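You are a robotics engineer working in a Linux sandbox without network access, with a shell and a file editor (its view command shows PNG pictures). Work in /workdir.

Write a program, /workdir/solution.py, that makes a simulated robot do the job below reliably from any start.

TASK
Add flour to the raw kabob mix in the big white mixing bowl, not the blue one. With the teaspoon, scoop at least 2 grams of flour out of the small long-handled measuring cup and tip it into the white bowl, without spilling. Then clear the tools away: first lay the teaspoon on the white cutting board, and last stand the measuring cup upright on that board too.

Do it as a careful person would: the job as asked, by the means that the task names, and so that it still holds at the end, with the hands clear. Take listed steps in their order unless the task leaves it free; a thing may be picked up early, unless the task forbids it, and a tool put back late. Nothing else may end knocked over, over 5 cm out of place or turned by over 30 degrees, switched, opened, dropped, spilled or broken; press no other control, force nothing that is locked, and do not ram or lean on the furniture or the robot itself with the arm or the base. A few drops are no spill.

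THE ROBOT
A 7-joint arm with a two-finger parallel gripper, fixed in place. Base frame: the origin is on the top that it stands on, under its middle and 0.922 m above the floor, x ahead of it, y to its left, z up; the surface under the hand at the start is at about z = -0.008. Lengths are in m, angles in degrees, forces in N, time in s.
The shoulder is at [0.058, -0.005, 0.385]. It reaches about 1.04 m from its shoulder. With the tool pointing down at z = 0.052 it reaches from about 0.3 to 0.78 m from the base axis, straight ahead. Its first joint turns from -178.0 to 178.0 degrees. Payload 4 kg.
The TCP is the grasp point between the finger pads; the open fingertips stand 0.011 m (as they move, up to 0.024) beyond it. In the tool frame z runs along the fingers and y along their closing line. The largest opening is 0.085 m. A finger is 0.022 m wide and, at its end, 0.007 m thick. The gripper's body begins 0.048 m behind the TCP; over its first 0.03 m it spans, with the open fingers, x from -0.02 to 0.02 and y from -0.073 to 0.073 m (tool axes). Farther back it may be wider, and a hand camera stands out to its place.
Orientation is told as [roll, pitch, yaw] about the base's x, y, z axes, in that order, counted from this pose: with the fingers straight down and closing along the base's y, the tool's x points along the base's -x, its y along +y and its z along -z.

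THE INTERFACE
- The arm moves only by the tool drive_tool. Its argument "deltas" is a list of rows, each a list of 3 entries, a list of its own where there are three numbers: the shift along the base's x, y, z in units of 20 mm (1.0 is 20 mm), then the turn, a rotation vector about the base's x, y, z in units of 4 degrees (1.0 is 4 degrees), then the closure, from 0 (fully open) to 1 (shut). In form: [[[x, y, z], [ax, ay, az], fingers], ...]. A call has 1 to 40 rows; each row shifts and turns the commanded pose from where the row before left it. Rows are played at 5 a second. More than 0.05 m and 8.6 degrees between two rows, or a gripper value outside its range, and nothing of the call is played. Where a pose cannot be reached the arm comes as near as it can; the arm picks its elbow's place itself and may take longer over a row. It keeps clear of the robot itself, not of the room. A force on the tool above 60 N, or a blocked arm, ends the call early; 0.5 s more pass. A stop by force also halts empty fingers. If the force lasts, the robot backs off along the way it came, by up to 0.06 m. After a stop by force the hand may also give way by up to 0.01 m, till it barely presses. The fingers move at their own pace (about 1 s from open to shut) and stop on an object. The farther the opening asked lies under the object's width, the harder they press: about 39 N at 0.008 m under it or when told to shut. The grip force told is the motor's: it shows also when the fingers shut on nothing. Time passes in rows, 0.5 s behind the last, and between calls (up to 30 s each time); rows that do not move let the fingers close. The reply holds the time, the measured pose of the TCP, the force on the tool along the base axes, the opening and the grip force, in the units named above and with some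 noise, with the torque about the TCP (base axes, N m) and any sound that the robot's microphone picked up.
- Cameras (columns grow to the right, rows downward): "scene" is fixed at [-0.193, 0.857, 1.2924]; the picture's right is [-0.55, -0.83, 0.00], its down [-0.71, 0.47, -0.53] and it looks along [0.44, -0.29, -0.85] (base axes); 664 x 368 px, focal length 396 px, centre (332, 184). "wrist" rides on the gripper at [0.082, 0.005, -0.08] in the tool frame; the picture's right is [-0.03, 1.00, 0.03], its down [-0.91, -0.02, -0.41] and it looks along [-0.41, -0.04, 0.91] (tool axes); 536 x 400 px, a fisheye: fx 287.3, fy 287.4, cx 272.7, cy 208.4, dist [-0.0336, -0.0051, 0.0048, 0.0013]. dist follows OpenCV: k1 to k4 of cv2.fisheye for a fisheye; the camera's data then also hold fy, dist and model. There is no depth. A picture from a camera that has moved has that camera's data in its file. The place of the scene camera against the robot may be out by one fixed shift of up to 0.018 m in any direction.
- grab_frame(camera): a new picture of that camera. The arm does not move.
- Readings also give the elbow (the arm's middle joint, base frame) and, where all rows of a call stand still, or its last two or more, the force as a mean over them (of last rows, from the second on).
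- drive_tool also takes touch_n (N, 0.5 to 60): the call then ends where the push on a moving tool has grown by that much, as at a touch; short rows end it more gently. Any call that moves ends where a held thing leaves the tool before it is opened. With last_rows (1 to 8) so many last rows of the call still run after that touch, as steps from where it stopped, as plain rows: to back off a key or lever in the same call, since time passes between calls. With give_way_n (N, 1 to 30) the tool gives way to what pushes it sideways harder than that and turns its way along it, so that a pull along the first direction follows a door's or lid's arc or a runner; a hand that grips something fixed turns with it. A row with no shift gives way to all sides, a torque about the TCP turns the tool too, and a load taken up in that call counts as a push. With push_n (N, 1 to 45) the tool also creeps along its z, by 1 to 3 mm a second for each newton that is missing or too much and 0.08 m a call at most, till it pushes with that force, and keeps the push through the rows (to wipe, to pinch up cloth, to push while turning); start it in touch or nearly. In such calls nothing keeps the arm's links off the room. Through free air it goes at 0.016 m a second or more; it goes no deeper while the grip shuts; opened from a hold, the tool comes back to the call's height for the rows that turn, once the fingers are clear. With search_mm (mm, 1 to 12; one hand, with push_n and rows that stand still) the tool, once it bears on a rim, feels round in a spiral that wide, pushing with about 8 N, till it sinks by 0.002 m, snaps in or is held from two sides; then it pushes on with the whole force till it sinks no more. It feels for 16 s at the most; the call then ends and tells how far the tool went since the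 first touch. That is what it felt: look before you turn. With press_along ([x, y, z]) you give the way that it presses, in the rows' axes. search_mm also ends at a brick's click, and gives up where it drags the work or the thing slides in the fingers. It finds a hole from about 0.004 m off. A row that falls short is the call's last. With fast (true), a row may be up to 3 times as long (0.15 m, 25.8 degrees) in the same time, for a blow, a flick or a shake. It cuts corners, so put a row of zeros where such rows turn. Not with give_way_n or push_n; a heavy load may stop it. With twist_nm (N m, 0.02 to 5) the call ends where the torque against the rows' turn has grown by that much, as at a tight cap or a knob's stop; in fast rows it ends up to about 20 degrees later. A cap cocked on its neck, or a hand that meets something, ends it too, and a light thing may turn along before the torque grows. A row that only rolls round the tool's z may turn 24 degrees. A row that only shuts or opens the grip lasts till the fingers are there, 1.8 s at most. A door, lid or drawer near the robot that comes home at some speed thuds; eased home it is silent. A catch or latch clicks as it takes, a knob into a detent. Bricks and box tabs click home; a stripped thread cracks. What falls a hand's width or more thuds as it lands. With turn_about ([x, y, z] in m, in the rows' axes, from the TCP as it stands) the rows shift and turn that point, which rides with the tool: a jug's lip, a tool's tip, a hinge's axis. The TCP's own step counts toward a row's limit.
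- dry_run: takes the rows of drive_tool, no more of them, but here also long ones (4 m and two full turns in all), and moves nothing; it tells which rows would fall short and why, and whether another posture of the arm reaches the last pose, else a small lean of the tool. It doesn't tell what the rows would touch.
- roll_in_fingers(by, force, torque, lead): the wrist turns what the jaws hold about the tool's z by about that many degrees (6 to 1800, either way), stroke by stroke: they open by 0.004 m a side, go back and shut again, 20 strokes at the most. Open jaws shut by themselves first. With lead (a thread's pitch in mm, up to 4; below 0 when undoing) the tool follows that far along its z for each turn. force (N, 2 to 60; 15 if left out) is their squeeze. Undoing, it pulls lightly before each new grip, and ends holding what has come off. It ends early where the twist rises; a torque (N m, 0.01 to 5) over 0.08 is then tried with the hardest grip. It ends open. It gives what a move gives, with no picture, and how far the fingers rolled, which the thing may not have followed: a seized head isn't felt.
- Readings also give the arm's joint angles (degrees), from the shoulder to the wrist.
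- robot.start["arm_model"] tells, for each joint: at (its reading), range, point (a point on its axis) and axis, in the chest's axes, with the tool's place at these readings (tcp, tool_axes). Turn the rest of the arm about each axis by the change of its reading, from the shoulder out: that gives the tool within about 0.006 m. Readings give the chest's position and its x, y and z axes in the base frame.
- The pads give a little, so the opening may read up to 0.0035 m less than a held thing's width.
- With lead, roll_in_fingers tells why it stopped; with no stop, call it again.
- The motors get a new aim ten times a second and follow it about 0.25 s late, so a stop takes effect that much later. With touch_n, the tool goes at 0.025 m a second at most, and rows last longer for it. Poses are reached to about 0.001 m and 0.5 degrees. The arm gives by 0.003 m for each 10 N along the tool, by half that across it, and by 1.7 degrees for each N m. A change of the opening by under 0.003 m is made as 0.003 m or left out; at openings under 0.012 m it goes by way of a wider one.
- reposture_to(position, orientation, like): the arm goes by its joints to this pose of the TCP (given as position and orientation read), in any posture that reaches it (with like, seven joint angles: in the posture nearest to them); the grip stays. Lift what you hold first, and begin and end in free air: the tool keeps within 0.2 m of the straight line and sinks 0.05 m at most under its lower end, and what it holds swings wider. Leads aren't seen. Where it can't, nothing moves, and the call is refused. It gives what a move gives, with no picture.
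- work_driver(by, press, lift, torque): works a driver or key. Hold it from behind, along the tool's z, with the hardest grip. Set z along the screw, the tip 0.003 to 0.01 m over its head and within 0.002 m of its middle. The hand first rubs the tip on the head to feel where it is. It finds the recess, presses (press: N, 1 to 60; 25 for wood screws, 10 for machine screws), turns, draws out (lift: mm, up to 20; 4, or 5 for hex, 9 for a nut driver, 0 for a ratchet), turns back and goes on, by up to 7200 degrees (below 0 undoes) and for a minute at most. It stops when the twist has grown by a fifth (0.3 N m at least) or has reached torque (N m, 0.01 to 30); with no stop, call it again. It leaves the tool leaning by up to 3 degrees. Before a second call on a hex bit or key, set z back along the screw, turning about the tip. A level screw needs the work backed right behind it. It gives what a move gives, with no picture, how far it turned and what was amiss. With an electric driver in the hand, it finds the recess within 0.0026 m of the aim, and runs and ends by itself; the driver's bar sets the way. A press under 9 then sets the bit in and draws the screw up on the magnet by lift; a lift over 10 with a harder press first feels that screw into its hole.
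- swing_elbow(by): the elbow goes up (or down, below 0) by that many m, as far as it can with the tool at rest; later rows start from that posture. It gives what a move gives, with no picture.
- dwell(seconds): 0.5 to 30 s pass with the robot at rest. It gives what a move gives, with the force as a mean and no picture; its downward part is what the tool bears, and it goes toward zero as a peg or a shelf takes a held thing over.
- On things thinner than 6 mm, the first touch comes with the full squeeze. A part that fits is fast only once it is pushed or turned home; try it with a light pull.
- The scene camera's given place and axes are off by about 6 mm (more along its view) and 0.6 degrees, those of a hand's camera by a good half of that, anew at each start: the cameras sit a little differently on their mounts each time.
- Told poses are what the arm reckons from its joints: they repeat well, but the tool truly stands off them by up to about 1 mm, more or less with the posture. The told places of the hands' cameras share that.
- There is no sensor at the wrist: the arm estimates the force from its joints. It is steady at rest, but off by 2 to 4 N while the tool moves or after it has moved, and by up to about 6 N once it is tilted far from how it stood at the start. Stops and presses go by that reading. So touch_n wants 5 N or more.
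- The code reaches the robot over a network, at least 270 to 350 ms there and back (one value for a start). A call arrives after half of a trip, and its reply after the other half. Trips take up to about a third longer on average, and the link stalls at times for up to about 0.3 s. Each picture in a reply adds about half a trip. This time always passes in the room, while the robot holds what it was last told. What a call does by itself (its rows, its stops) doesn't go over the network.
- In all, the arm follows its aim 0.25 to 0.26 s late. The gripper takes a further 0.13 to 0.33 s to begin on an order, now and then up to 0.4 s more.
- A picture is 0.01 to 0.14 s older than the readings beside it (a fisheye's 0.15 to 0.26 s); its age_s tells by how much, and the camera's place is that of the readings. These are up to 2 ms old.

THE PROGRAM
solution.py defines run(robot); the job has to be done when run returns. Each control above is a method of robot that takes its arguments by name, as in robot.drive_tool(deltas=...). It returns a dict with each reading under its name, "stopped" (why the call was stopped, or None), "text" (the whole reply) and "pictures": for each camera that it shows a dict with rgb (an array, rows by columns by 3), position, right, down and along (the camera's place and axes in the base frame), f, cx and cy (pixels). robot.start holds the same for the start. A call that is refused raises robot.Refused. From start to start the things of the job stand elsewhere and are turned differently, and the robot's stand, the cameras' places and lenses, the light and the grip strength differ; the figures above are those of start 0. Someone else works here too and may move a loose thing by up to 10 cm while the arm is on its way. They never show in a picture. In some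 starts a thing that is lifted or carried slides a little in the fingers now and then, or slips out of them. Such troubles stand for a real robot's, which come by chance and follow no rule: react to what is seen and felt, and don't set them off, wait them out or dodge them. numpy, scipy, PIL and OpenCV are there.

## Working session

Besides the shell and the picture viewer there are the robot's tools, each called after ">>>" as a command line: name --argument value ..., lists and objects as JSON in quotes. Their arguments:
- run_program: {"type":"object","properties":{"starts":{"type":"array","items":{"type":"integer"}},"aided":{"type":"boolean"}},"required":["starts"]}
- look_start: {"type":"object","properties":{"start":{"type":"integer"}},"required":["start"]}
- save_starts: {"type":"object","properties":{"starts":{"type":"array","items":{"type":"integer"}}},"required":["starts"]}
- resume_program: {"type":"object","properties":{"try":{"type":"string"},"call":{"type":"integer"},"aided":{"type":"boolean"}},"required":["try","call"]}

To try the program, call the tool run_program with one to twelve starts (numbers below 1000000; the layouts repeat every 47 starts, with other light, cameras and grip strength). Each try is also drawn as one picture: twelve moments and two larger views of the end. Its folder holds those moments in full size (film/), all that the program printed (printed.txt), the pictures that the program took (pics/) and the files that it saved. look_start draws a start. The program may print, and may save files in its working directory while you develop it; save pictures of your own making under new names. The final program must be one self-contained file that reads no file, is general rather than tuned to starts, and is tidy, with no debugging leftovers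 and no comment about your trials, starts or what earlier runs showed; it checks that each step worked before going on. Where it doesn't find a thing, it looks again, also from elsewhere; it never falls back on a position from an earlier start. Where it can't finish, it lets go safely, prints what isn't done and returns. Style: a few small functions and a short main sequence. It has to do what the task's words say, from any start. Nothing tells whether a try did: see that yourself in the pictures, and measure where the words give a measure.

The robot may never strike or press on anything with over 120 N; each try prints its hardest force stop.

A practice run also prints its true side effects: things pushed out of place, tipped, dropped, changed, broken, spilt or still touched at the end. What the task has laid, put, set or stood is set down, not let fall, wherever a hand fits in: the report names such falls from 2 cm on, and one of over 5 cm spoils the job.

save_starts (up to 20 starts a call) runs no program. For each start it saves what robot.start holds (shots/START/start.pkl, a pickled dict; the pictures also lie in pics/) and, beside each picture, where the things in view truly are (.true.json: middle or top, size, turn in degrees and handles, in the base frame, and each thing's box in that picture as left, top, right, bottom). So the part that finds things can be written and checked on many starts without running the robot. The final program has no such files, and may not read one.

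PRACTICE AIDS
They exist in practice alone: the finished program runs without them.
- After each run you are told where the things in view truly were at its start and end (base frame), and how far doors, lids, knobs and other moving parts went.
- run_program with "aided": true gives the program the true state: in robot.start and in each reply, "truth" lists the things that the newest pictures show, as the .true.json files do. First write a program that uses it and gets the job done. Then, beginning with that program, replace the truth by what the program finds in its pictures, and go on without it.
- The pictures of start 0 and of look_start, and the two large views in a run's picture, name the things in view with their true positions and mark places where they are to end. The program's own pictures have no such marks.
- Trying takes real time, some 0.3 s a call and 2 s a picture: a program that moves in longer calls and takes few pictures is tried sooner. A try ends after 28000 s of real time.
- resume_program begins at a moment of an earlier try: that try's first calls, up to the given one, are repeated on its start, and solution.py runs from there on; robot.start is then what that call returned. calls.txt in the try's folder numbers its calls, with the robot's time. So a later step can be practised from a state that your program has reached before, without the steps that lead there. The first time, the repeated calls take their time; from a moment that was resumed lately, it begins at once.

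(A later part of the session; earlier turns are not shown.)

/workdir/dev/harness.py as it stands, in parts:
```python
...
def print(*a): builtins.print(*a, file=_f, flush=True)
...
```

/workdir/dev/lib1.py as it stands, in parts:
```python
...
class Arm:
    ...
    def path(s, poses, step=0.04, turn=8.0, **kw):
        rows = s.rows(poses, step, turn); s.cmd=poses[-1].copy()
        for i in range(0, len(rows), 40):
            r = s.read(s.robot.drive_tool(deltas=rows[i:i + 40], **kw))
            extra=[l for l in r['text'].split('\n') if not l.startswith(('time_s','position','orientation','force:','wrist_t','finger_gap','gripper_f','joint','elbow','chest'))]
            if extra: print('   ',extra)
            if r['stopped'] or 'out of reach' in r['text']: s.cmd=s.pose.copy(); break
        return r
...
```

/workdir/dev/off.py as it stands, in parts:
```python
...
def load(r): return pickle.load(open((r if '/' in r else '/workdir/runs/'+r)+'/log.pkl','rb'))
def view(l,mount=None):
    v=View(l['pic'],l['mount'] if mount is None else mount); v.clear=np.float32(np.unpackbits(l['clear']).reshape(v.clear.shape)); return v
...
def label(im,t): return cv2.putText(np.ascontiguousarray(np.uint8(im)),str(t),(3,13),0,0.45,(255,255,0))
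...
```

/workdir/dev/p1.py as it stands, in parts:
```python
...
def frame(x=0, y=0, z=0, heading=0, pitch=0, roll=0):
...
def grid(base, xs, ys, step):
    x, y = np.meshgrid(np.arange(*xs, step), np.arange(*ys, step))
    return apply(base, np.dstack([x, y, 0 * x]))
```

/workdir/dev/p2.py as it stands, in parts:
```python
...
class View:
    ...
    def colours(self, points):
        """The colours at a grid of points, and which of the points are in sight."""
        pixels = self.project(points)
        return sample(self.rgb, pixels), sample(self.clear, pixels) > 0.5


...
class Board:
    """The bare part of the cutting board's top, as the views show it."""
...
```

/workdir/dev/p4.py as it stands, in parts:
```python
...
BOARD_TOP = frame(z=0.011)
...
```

View /workdir/runs/030_start31/film.png

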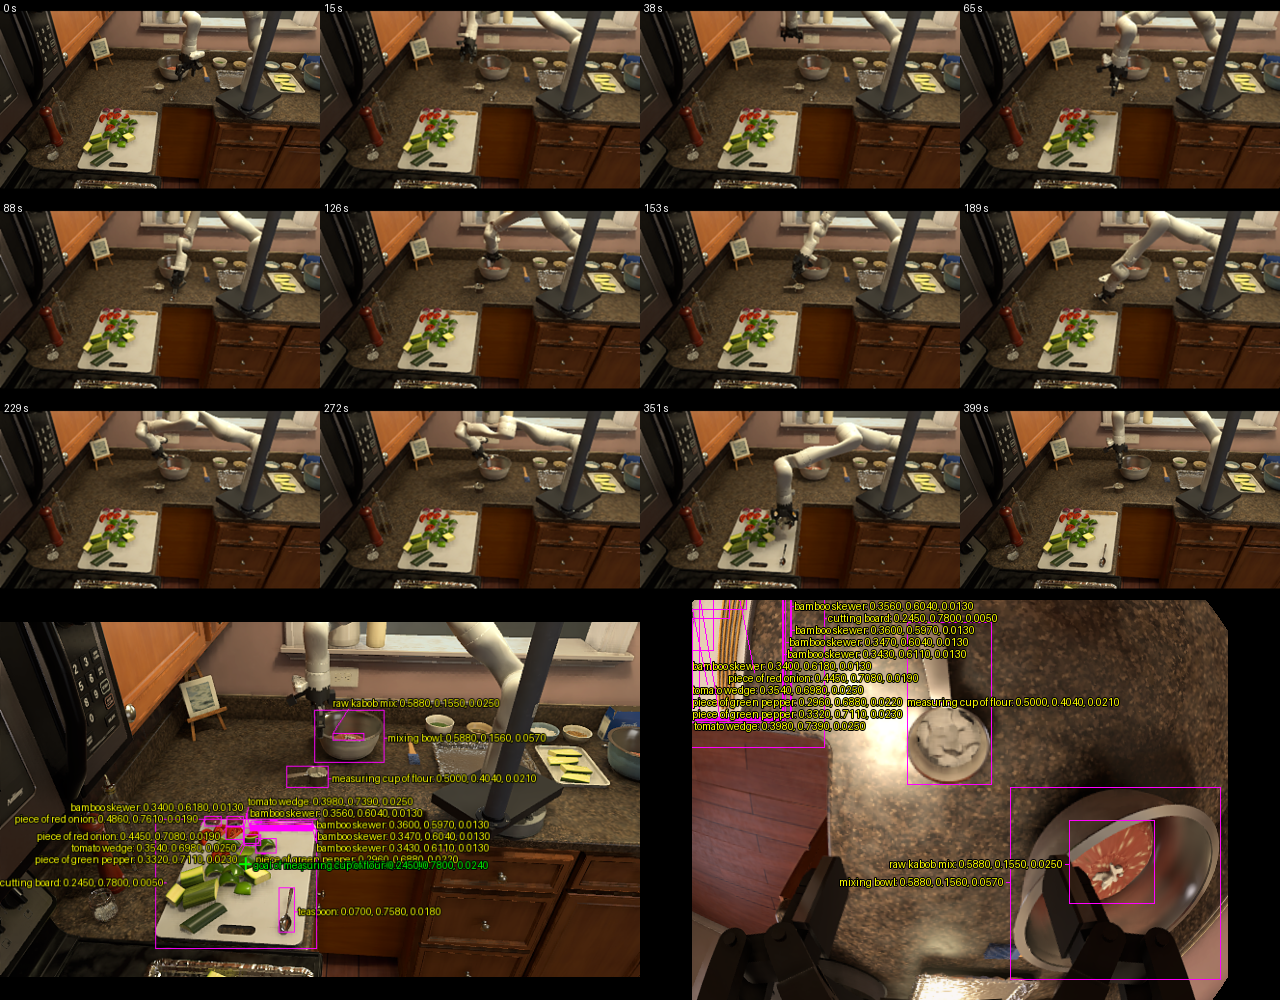

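```bash
cd /workdir && cat dev/harness.py dev/off.py dev/sh.py; tail -40 runs/030_start31/dbg.txt | cut -c1-200; python3 dev/sh.py 030_start31 '[30,31,33,34,35,36]' 3
```

```text
# ---- development harness
import builtins, pickle, time, traceback, sys
np.set_printoptions(precision=3, suppress=True, linewidth=200)
_f = open('dbg.txt', 'w'); _log = []; _T = {}; _J = []; _last = []
_N = {'teaspoon': 'teaspoon', 'measuring cup': 'measuring cup of flour', 'white bowl': 'mixing bowl'}
def print(*a): builtins.print(*a, file=_f, flush=True)
def _true(thing):
    t = _T.get(_N[thing.name])
    if t is None: return None, 1
    s = t['size'][0] / (.252 if 'bowl' in thing.name else .14)
    return frame(*t['centre'][:2], t['centre'][2] - t['size'][2] / 2, t['yaw']) @ frame(-.0345 * s * ('cup' in thing.name)), s
def _err(thing):
    F, s = _true(thing)
    if thing.at is None: return None
    if F is None: return (inv(_J[0].arm.counter) @ thing.at)[:2, 3], round(float(thing.size), 3)
    e = inv(F) @ thing.at
    return (e[:3, 3] * 1000).round(1).tolist(), round(float(bearing(e[:, 0])), 1), round(float(thing.size - s), 3)
def _wrap(owner, name, after):
    f = getattr(owner, name) if owner else globals()[name]
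    def g(*a, **k):
        r = f(*a, **k); q = after(r, *a, **k)
        return r if q is None else q
    setattr(owner, name, g) if owner else globals().__setitem__(name, g)
def _stack(): return [s.name for s in traceback.extract_stack() if hasattr(Job, s.name) and s.name != 'snap']
def _snap(v, j, **k):
    _J[:] = [j]; st = _stack()
    _log.append(dict(tag='/'.join(st[-3:]), stack=st, pic=v.picture, hand=j.arm.hand, gap=j.arm.gap, truth=dict(_T), mount=j.mount, counter=j.arm.counter, clear=np.packbits(v.clear > 0),
                     held=j.held and j.held.name, hold=j.hold, est={t.name: (t.at, t.size) for t in (j.spoon, j.cup, j.bowl)}))
    print('#%d' % (len(_log) - 1), _log[-1]['tag'], j.arm.reading['time_s'], np.round(j.arm.reading['joint angles']).astype(int), j.arm.gap)
def _seen(what):
    def after(r, j, thing, *a, **k):
        print('   ', what, thing.name, bool(r), np.round(sorted(_last)[::-1][:3], 2), _err(thing), round(float(thing.roll))); _last.clear()
        F, s = _true(thing)
        if OVERRIDE and F is not None and (not r or norm((inv(F) @ thing.at)[:2, 3]) > 0.008):
            far = thing.at is None or norm((inv(F) @ thing.at)[:2, 3]) > 0.012
            if what == 'check' and far:
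                if r: print('    !!! FALSE YES')
                return False
            print('    !!! OVERRIDE'); thing.at, thing.size, thing.lost = F, s, False
            return True
    return after
def _hold(r, j, v):
    t = _T.get('teaspoon'); off = j.hold @ inv(spoon_grips(32))
    print('    hold', np.round(_last, 2), (off[:3, 3] * 1000).round(1), Rotation.from_matrix(off[:3, :3]).as_euler('ZYX', degrees=True).round(1),
          t and ((apply(inv(j.spoon.at), [t['centre']])[0] - [0, 0, .007]) * 1000).round(1), t and round(t['tilt'] - np.degrees(np.arccos(j.spoon.at[2, 2])), 1)); _last.clear()
_wrap(Job, 'snap', _snap); _wrap(Job, 'spot', _seen('spot')); _wrap(Job, 'check', _seen('check')); _wrap(Job, 'check_hold', _hold)
_wrap(None, 'fit', lambda r, *a, **k: _last.append(float(r[0])))
_wrap(None, 'calibrate', lambda r, *a: print('    calib', (r[0][:3, 3] * 1000).round(1), round(r[1], 4), _T and _T['cutting board']['foot_top_z'][0]))
_wrap(None, 'weigh', lambda r, *a: print('    weigh', round(float(r), 2)))
_wrap(Board, 'is_unchanged', lambda r, b, v: print('    unchanged', round((plain(v, b.points)[1] & b.bare).sum() / max(1, (plain(v, b.points)[0] & b.bare).sum()), 2), b.bare.sum()))
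_wrap(Arm, 'lower', lambda r, *a: print('    lower', round(r * 1000, 1)))
_wrap(Arm, 'best', lambda r, a, ways, *b, **k: None if _stack()[-1] == 'look_at' else print('    best', _stack()[-1], 'room', int(a.room(ways[r]).min() * 1000), a.posture(ways[r])[4:, [0, -1]].T.round().tolist()))
_wrap(Job, 'survey', lambda r, j: print('    board', _T and ((apply(inv(j.arm.counter), [_T['cutting board']['centre']])[0] * 1000).round(), round(float(bearing(j.arm.counter[:, 0])) - _T['cutting board']['yaw'], 1))))
class _Robot:
    def __init__(s, r): s.r = r; s.start = r.start; s.Refused = r.Refused; s.note(r.start)
    def note(s, r): _T.update({t['name']: t for t in r.get('truth') or [] if t['name'] in (*_N.values(), 'cutting board')})
    def __getattr__(s, n):
        def g(**k):
            try: r = getattr(s.r, n)(**k)
            except s.Refused as e: print('    REFUSED', n, e); raise
            s.note(r)
            if r.get('stopped') and 'as was asked' not in r['stopped']: print('    STOPPED', n, r['stopped'], r.get('joint angles'))
            for l in r['text'].split('\n'):
                if 'reach' in l or 'sound' in l or 'hear' in l: print('    TEXT', n, l[:200], r.get('joint angles'))
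            return r
        return g
_run = run
def run(robot):
    try: _run(_Robot(robot))
    except Exception: print(traceback.format_exc()); builtins.print('EXCEPTION')
    finally:
        pickle.dump(_log, open('log.pkl', 'wb')); print('END', _J and _J[0].arm.reading['time_s'], _J and _J[0].grams)
exec(open('/workdir/dev/p1.py').read()+open('/workdir/dev/p2.py').read()+open('/workdir/dev/p3.py').read()+open('/workdir/dev/p4.py').read())
import pickle,glob,sys,time
np.set_printoptions(precision=3,suppress=True,linewidth=200)
from mont import montage
def load(r): return pickle.load(open((r if '/' in r else '/workdir/runs/'+r)+'/log.pkl','rb'))
def view(l,mount=None):
    v=View(l['pic'],l['mount'] if mount is None else mount); v.clear=np.float32(np.unpackbits(l['clear']).reshape(v.clear.shape)); return v
def true(l,n):
    t=l['truth'][{'spoon':'teaspoon','cup':'measuring cup of flour','bowl':'mixing bowl'}[n]]; s=t['size'][0]/(.252 if n=='bowl' else .14)
    return frame(*t['centre'][:2],t['foot_top_z'][0],t['yaw'])@frame(-.0345*s*(n=='cup')),s
def draw(v,pts,k=1,im=None,col=(0,255,0)):
    im=cv2.resize(v.picture['rgb'],None,fx=k,fy=k,interpolation=cv2.INTER_CUBIC) if im is None else im
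    for p in v.project(pts): cv2.circle(im,tuple(int(round((c+.5)*k-.5)) for c in p),1 if k>1 else 0,col,-1)
    return im
def label(im,t): return cv2.putText(np.ascontiguousarray(np.uint8(im)),str(t),(3,13),0,0.45,(255,255,0))
import json
class Fake:
    class Refused(Exception): pass
    def __init__(s,n): s.start=pickle.load(open(f'/workdir/shots/{n}/start.pkl','rb'))
def layout(n):
    """A job with the true places of a saved start."""
    T=[]
    for f in glob.glob(f'/workdir/shots/{n}/pics/*.true.json'):
        J=json.load(open(f)); T+=J if isinstance(J,list) else J['things']
    l=dict(truth={t['name']:t for t in T}); j=Job(Fake(n)); j.arm.counter=board_of(l)
    for th,k in ((j.spoon,'spoon'),(j.cup,'cup'),(j.bowl,'bowl')): th.at,th.size=true(l,k)
    return j
def board_of(l):
    t=l['truth']['cutting board']; B=frame(*t['centre'][:2],t['foot_top_z'][0],t['yaw'])
    return B@frame(heading=180) if inv(B)[1,3]>0 else B

class _A:
    def __init__(s,l): s.hand,s.gap=l['hand'],l['gap']
def view2(l): return View(l['pic'],l['mount'],Arm.outline(_A(l)))
from off import *
L=load(sys.argv[1]); ids=eval(sys.argv[2]); nc=int(sys.argv[3]) if len(sys.argv)>3 else 3
ims=[label(L[i]['pic']['rgb'].copy(),'%d %s'%(i,L[i]['tag'])) for i in ids]
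while len(ims)%nc: ims.append(ims[0]*0)
cv2.imwrite('m.png',np.vstack([np.hstack(ims[i:i+nc]) for i in range(0,len(ims),nc)])[...,::-1])
    check measuring cup True [0.4] (array([ 0.458, -0.145]), 1.007) 0
    best way_to_pour room 36 [[57.0, 48.0, -129.0], [-88.0, 37.0, -26.0]]
#26 attempt/add_flour/pour 272.5 [  59   75   59   51  -20   87 -104] 0.0063
    hold [0.54] [16.1  0.3  2.4] [-0.4 -1.6 -1.7] None None
    check white bowl True [0.39] (array([ 0.68 , -0.237]), 0.996) 0
#27 attempt/add_flour/pour 284.2 [  59   74   56   52  -17   86 -106] 0.0063
    weigh 0.98
    best lay_spoon room 30 [[-42.0, 45.0, 90.0], [-45.0, 42.0, 94.0]]
#28 attempt/lay_spoon/put_down 297.6 [ 59  81 -58  54  38  43  48] 0.0059
    unchanged 0.99 13369
    lower 0.8
#29 attempt/lay_spoon/put_down 311.6 [ 59  81 -57  55  37  43  48] 0.0851
    check teaspoon True [0.41] (array([-0.109, -0.11 ]), 1.026) 5
#30 get_ready/see_board/look_at 321.2 [83 55  0 49 -5 65 20] 0.0851
#31 get_ready/see_board/look_at 324.9 [ 77  42   0  75   5  52 -21] 0.0851
    best plan_cup room 10 [[-0.0, 37.0, 20.0], [-0.0, 64.0, -121.0]]
#32 move_cup/reach_for/insist 334.1 [40 55 -1 82  1 43 20] 0.0851
    check measuring cup True [0.5] (array([ 0.459, -0.142]), 1.007) 0
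#33 move_cup/lift/insist 338.3 [40 62 -2 80  2 38 20] 0.0851
    check measuring cup True [0.41] (array([ 0.46 , -0.143]), 1.007) 0
    best plan_cup room 35 [[0.0, 63.0, -121.0], [0.0, 63.0, -121.0]]
#34 stand_cup/move_cup/put_down 350.5 [  88   71   25   42  -25   70 -111] 0.0717
    unchanged 0.49 12445
Trouble: the board is not as it was
#35 get_ready/see_board/look_at 363.2 [83 55  0 49 -4 65 19] 0.0717
#36 get_ready/see_board/look_at 367.8 [ 76  42  -1  75   5  52 -21] 0.0717
Trouble: the hand has no room
Trouble: the hand has no room
Trouble: the hand has no room
Trouble: the hand has no room
Trouble: the hand has no room
Trouble: the hand has no room
Trouble: the hand has no room
Trouble: the hand has no room
Trouble: the hand has no room
    lower -0.2
#37 attempt/withdraw/put_down 396.2 [37 56 -6 80  7 44 17] 0.0851
    check measuring cup True [0.51] (array([ 0.459, -0.139]), 1.007) 0
Not done: standing the cup on the board
END 398.7 3.788396272564277
```

View /workdir/dev/m.png

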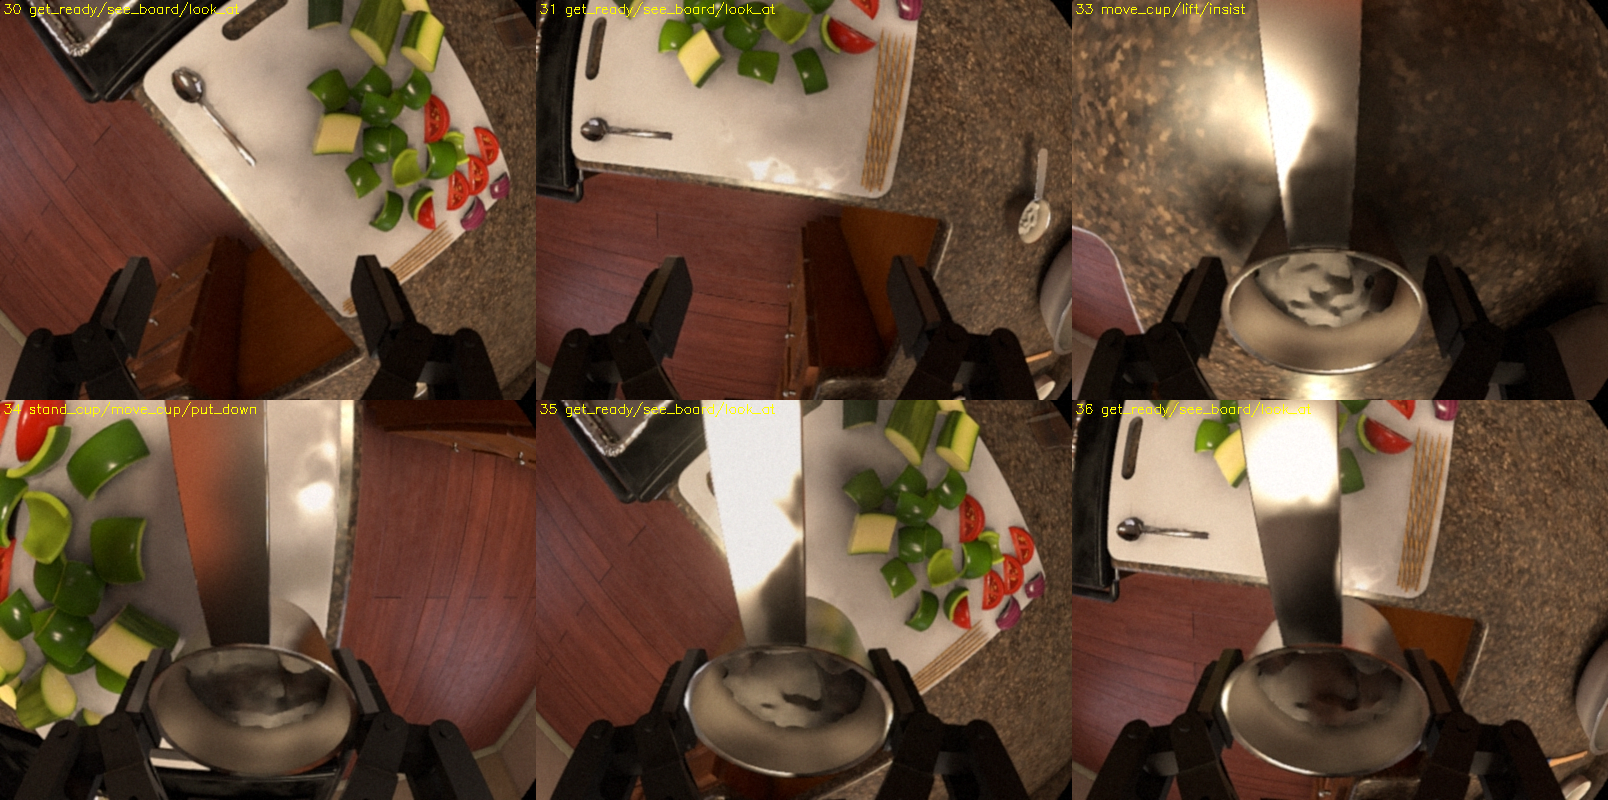

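```bash
cd /workdir && mv m.png dev/m.png && sed -i "s#'m.png'#'/workdir/dev/m.png'#" dev/sh.py
```

```text
(no output)
```

View /workdir/dev/m.png

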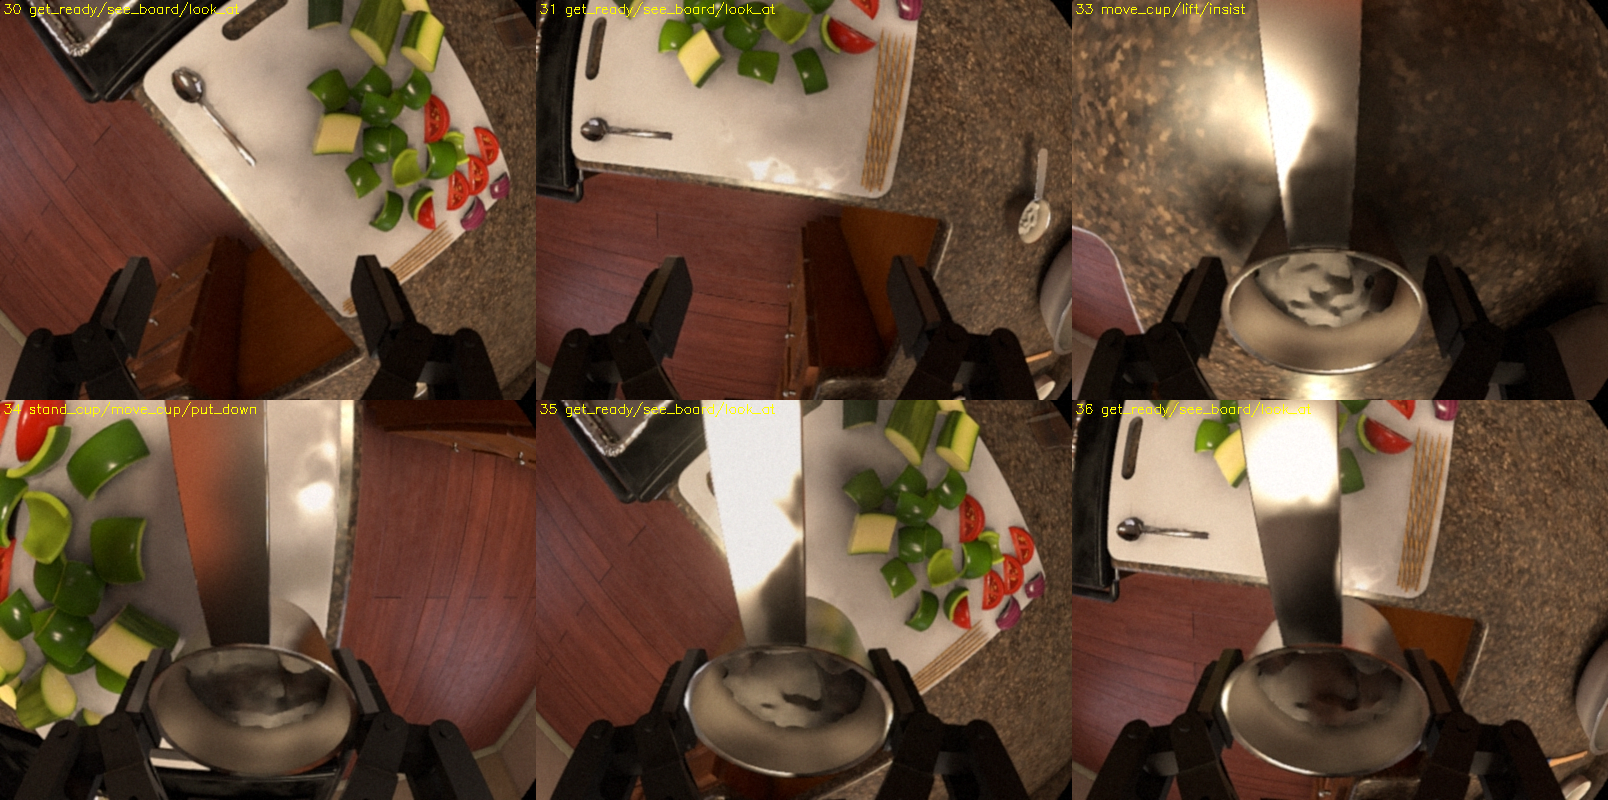

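```bash
cd /workdir/dev && cat > tu.py <<'EOF'
from off import *
import os
def plain2(view, points, dark):
    rgb, seen = view.colours(points)
    seen = ndimage.binary_erosion(seen, iterations=3, border_value=1)
    shade = cv2.GaussianBlur(np.log(rgb + 15), (0, 0), 0.8)
    rough = cv2.morphologyEx(shade, cv2.MORPH_GRADIENT, np.ones((3, 3))).max(-1)
    return seen, shade, rough
ims=[];rows=[]
for r in sorted(glob.glob('/workdir/runs/02[23]*')+glob.glob('/workdir/runs/030*')):
    if not os.path.exists(r+'/log.pkl'): continue
    L=load(r); last=None
    for i,l in enumerate(L):
        if l['tag'].endswith('see_board/look_at') and L[i-1]['tag']==l['tag']:
            last=Board(l['counter']@BOARD_TOP,[view(L[i-1]),view(l)])
        if l['tag'].endswith('put_down') and l['held'] and ('lay_spoon' in l['stack'] or 'stand_cup' in l['stack']):
            v=view(l); out=[]
            for sh in ((0,0),(0,-.05),(0,.05),(.08,0),(-.08,0)):
                pts=grid(last.top@frame(*sh), *zip(-last.HALF,last.HALF), last.STEP)
                seen,shade,rough=plain2(v,pts,0)
                m=seen&last.bare
                old=(rough<.2)&(shade[...,2]>np.percentile(shade[...,2],90)-.9)
                sat=np.ptp(shade,axis=-1)
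                out.append((old[m].mean(),(rough<.2)[m].mean(),((rough<.2)&(sat<.42))[m].mean(),np.median(sat[m])))
                if sh==(0,0) and old[m].mean()<.85:
                    rgb=v.colours(pts)[0]; im=np.uint8(rgb*(0.4+.6*seen[...,None])); im2=im.copy(); im2[m&~(rough<.2)]=(255,0,255); im2[m&(rough<.2)&~old]=(0,0,255); ims+= [np.vstack([label(im,r[-11:]),im2])]
            print(r[-12:],l['held'][:3],' | '.join(' '.join('%.2f'%x for x in o) for o in out))
cv2.imwrite('m.png',np.hstack(ims[:6])[...,::-1])
EOF
OMP_NUM_THREADS=1 python3 tu.py 2>&1 | grep -v Warn
```

```text
022_start100 tea 1.00 1.00 1.00 0.23 | 0.82 0.82 0.57 0.24 | 0.59 0.75 0.59 0.26 | 0.34 0.51 0.34 1.12 | 0.30 0.66 0.65 0.25
022_start100 mea 0.95 0.95 0.95 0.28 | 0.52 0.71 0.07 0.82 | 0.35 0.49 0.33 0.48 | 0.21 0.35 0.13 0.78 | 0.17 0.49 0.45 0.28
022_start104 tea 0.98 0.98 0.98 0.22 | 0.58 0.79 0.54 0.23 | 0.62 0.75 0.59 0.24 | 0.67 0.77 0.67 0.24 | 0.35 0.66 0.63 0.27
022_start104 mea 0.95 0.95 0.94 0.22 | 0.66 0.81 0.59 0.22 | 0.62 0.68 0.58 0.26 | 0.82 0.83 0.74 0.24 | 0.81 0.81 0.81 0.21
022_start105 tea 0.99 0.99 0.99 0.15 | 0.83 0.84 0.83 0.15 | 0.59 0.74 0.58 0.17 | 0.43 0.60 0.43 0.41 | 0.33 0.67 0.67 0.15
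022_start105 mea 0.98 0.98 0.98 0.15 | 0.81 0.81 0.70 0.16 | 0.86 0.89 0.86 0.16 | 0.94 0.94 0.93 0.15 | 0.85 0.90 0.90 0.15
022_start108 tea 0.99 0.99 0.99 0.22 | 0.80 0.81 0.50 0.26 | 0.65 0.77 0.63 0.24 | 0.58 0.68 0.58 0.27 | 0.33 0.69 0.67 0.25
022_start108 mea 0.96 0.96 0.96 0.24 | 0.56 0.71 0.17 0.59 | 0.36 0.49 0.36 0.36 | 0.34 0.45 0.33 0.67 | 0.31 0.43 0.40 0.27
022_start112 tea 0.95 0.95 0.95 0.19 | 0.83 0.84 0.79 0.17 | 0.44 0.57 0.42 0.34 | 0.37 0.44 0.25 0.60 | 0.40 0.66 0.64 0.22
022_start112 mea 0.95 0.95 0.95 0.18 | 0.60 0.71 0.58 0.19 | 0.56 0.62 0.43 0.27 | 0.69 0.76 0.65 0.19 | 0.84 0.84 0.84 0.17
022_start114 tea 0.99 0.99 0.98 0.33 | 0.63 0.81 0.50 0.35 | 0.63 0.76 0.60 0.35 | 0.54 0.68 0.54 0.34 | 0.35 0.71 0.66 0.36
022_start114 mea 0.96 0.96 0.95 0.34 | 0.61 0.80 0.55 0.34 | 0.69 0.74 0.61 0.36 | 0.71 0.76 0.66 0.35 | 0.87 0.87 0.86 0.33
022_start116 tea 1.00 1.00 1.00 0.17 | 0.72 0.80 0.50 0.20 | 0.60 0.73 0.58 0.19 | 0.65 0.74 0.65 0.18 | 0.32 0.63 0.60 0.20
022_start116 mea 0.93 0.93 0.93 0.16 | 0.73 0.83 0.58 0.16 | 0.58 0.63 0.53 0.22 | 0.79 0.83 0.72 0.19 | 0.79 0.80 0.79 0.16
022_start117 tea 1.00 1.00 0.89 0.37 | 0.82 0.84 0.49 0.39 | 0.55 0.72 0.52 0.40 | 0.43 0.66 0.41 0.67 | 0.29 0.56 0.50 0.39
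022_start117 mea 0.95 0.95 0.92 0.35 | 0.80 0.80 0.52 0.38 | 0.58 0.63 0.49 0.41 | 0.74 0.78 0.65 0.39 | 0.79 0.80 0.76 0.35
022_start118 tea 0.98 0.98 0.98 0.20 | 0.74 0.80 0.53 0.22 | 0.54 0.70 0.55 0.23 | 0.72 0.84 0.72 0.14 | 0.34 0.64 0.63 0.23
022_start118 mea 0.94 0.94 0.94 0.20 | 0.51 0.71 0.48 0.30 | 0.60 0.67 0.45 0.27 | 0.62 0.72 0.54 0.23 | 0.88 0.88 0.88 0.19
022_start119 tea 0.99 0.99 0.99 0.22 | 0.79 0.80 0.52 0.23 | 0.58 0.71 0.56 0.25 | 0.43 0.50 0.43 0.35 | 0.36 0.68 0.62 0.29
022_start119 mea 0.96 0.96 0.96 0.18 | 0.62 0.75 0.57 0.21 | 0.66 0.71 0.61 0.22 | 0.73 0.80 0.71 0.21 | 0.77 0.79 0.78 0.19
/022_start94 tea 0.99 0.99 0.99 0.24 | 0.83 0.83 0.60 0.25 | 0.57 0.72 0.55 0.27 | 0.41 0.53 0.41 0.44 | 0.33 0.64 0.63 0.29
/022_start94 mea 0.94 0.94 0.94 0.28 | 0.65 0.74 0.54 0.28 | 0.48 0.60 0.41 0.37 | 0.56 0.64 0.42 0.36 | 0.49 0.61 0.56 0.26
/022_start96 tea 0.99 0.99 0.89 0.38 | 0.58 0.83 0.55 0.38 | 0.66 0.76 0.60 0.39 | 0.72 0.75 0.64 0.37 | 0.33 0.66 0.50 0.39
/022_start96 mea 0.95 0.95 0.76 0.40 | 0.56 0.86 0.20 0.63 | 0.45 0.53 0.28 0.49 | 0.54 0.61 0.36 0.45 | 0.70 0.72 0.49 0.41
023_start121 tea 0.98 0.98 0.98 0.21 | 0.73 0.81 0.54 0.22 | 0.64 0.74 0.64 0.22 | 0.71 0.74 0.71 0.24 | 0.33 0.57 0.56 0.24
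023_start121 mea 0.91 0.92 0.91 0.18 | 0.61 0.78 0.56 0.19 | 0.55 0.61 0.52 0.27 | 0.69 0.75 0.65 0.23 | 0.78 0.79 0.78 0.19
/023_start26 tea 1.00 1.00 0.95 0.34 | 0.81 0.82 0.57 0.35 | 0.58 0.74 0.54 0.38 | 0.47 0.62 0.47 0.39 | 0.36 0.66 0.59 0.37
/023_start26 mea 0.94 0.94 0.93 0.37 | 0.93 0.93 0.93 0.36 | 0.59 0.63 0.51 0.39 | 0.65 0.67 0.53 0.38 | 0.76 0.77 0.72 0.36
/023_start27 tea 0.99 0.99 0.99 0.25 | 0.63 0.80 0.61 0.27 | 0.61 0.74 0.58 0.30 | 0.51 0.61 0.45 0.40 | 0.78 0.82 0.78 0.21
/023_start27 mea 0.99 0.99 0.99 0.22 | 0.52 0.68 0.50 0.31 | 0.88 0.88 0.88 0.31 | 0.67 0.77 0.55 0.31 | 0.77 0.85 0.84 0.21
/023_start28 tea 0.99 0.99 0.99 0.30 | 0.67 0.81 0.59 0.31 | 0.61 0.73 0.58 0.32 | 0.41 0.52 0.41 0.53 | 0.34 0.65 0.64 0.32
/023_start28 mea 0.95 0.95 0.95 0.30 | 0.72 0.80 0.64 0.31 | 0.60 0.65 0.56 0.33 | 0.71 0.75 0.66 0.31 | 0.79 0.80 0.79 0.30
/023_start29 tea 0.99 0.99 0.99 0.29 | 0.81 0.82 0.52 0.31 | 0.56 0.70 0.54 0.31 | 0.44 0.57 0.44 0.48 | 0.34 0.63 0.61 0.31
/023_start29 mea 0.95 0.95 0.95 0.29 | 0.82 0.82 0.59 0.30 | 0.57 0.62 0.52 0.33 | 0.74 0.76 0.66 0.31 | 0.79 0.80 0.79 0.29
/023_start30 tea 0.98 0.98 0.98 0.23 | 0.87 0.88 0.72 0.22 | 0.48 0.62 0.43 0.33 | 0.46 0.52 0.35 0.54 | 0.44 0.67 0.64 0.24
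/023_start30 mea 0.96 0.97 0.97 0.24 | 0.73 0.74 0.69 0.24 | 0.59 0.66 0.58 0.27 | 0.58 0.65 0.50 0.27 | 0.64 0.71 0.69 0.23
/023_start31 mea 0.91 0.92 0.89 0.26 | 0.55 0.82 0.55 0.26 | 0.63 0.73 0.61 0.28 | 0.50 0.62 0.43 0.35 | 0.64 0.71 0.68 0.27
/023_start74 tea 0.99 0.99 0.99 0.23 | 0.75 0.81 0.54 0.25 | 0.62 0.75 0.59 0.26 | 0.59 0.69 0.59 0.24 | 0.33 0.62 0.59 0.29
/023_start74 mea 0.98 0.98 0.98 0.20 | 0.56 0.69 0.54 0.24 | 0.35 0.48 0.19 0.69 | 0.73 0.84 0.71 0.23 | 0.76 0.84 0.84 0.20
/030_start16 tea 1.00 1.00 1.00 0.29 | 0.79 0.82 0.50 0.31 | 0.57 0.72 0.55 0.32 | 0.42 0.61 0.42 0.68 | 0.32 0.61 0.57 0.32
/030_start16 mea 0.96 0.96 0.96 0.29 | 0.70 0.78 0.61 0.31 | 0.58 0.64 0.54 0.32 | 0.71 0.79 0.68 0.30 | 0.81 0.82 0.81 0.29
030_start168 tea 0.97 0.97 0.97 0.30 | 0.78 0.79 0.51 0.33 | 0.57 0.72 0.55 0.33 | 0.50 0.62 0.50 0.30 | 0.33 0.56 0.52 0.31
030_start168 mea 0.92 0.92 0.92 0.31 | 0.78 0.79 0.65 0.32 | 0.56 0.61 0.52 0.34 | 0.68 0.74 0.65 0.32 | 0.79 0.80 0.79 0.31
/030_start19 tea 0.99 0.99 0.98 0.33 | 0.60 0.82 0.56 0.34 | 0.57 0.74 0.56 0.36 | 0.43 0.56 0.43 0.43 | 0.34 0.65 0.60 0.35
/030_start19 mea 0.94 0.94 0.93 0.31 | 0.66 0.79 0.55 0.32 | 0.59 0.66 0.54 0.36 | 0.79 0.80 0.70 0.33 | 0.79 0.80 0.79 0.30
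/030_start27 tea 0.99 0.99 0.99 0.28 | 0.60 0.76 0.53 0.29 | 0.59 0.73 0.58 0.30 | 0.67 0.77 0.67 0.29 | 0.37 0.62 0.59 0.29
/030_start27 mea 0.99 0.99 0.99 0.21 | 0.55 0.71 0.54 0.27 | 0.11 0.33 0.08 0.97 | 0.94 0.95 0.90 0.21 | 0.81 0.90 0.90 0.23
/030_start31 tea 0.99 0.99 0.99 0.26 | 0.84 0.84 0.54 0.27 | 0.66 0.77 0.63 0.27 | 0.66 0.69 0.66 0.29 | 0.33 0.67 0.62 0.27
/030_start31 mea 0.49 0.54 0.49 0.34 | 0.72 0.75 0.04 0.68 | 0.27 0.45 0.21 0.70 | 0.19 0.34 0.07 0.82 | 0.19 0.50 0.48 0.29
/030_start32 tea 0.99 0.99 0.98 0.19 | 0.64 0.82 0.63 0.19 | 0.59 0.74 0.58 0.22 | 0.32 0.44 0.32 0.69 | 0.34 0.69 0.67 0.24
/030_start32 mea 0.94 0.94 0.94 0.24 | 0.41 0.78 0.00 0.93 | 0.27 0.38 0.17 0.61 | 0.41 0.45 0.15 0.60 | 0.35 0.46 0.35 0.30
/030_start33 tea 1.00 1.00 1.00 0.21 | 0.59 0.83 0.59 0.21 | 0.61 0.74 0.57 0.24 | 0.42 0.50 0.37 0.64 | 0.36 0.63 0.60 0.24
/030_start33 mea 1.00 1.00 1.00 0.22 | 0.34 0.76 0.31 0.64 | 0.44 0.57 0.33 0.51 | 0.45 0.57 0.32 0.65 | 0.71 0.77 0.74 0.20
/030_start34 tea 0.98 0.98 0.98 0.23 | 0.81 0.85 0.51 0.25 | 0.67 0.77 0.63 0.25 | 0.93 0.93 0.93 0.21 | 0.38 0.61 0.58 0.25
/030_start34 mea 0.99 0.99 0.99 0.27 | 0.90 0.90 0.22 0.51 | 0.51 0.60 0.51 0.30 | 0.69 0.76 0.51 0.28 | 0.64 0.64 0.64 0.28
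/030_start35 tea 1.00 1.00 1.00 0.30 | 0.59 0.82 0.54 0.31 | 0.63 0.75 0.60 0.31 | 0.63 0.74 0.63 0.31 | 0.34 0.65 0.60 0.34
/030_start35 mea 0.81 0.81 0.70 0.38 | 0.57 0.75 0.06 0.84 | 0.25 0.43 0.19 0.89 | 0.16 0.30 0.05 1.01 | 0.14 0.50 0.46 0.37
/030_start74 tea 0.99 0.99 0.99 0.24 | 0.68 0.82 0.54 0.25 | 0.60 0.74 0.58 0.26 | 0.66 0.76 0.66 0.24 | 0.35 0.61 0.58 0.29
/030_start74 mea 0.99 0.99 0.99 0.19 | 0.55 0.71 0.52 0.29 | 0.26 0.38 0.07 0.74 | 0.75 0.86 0.73 0.21 | 0.79 0.90 0.89 0.20
```

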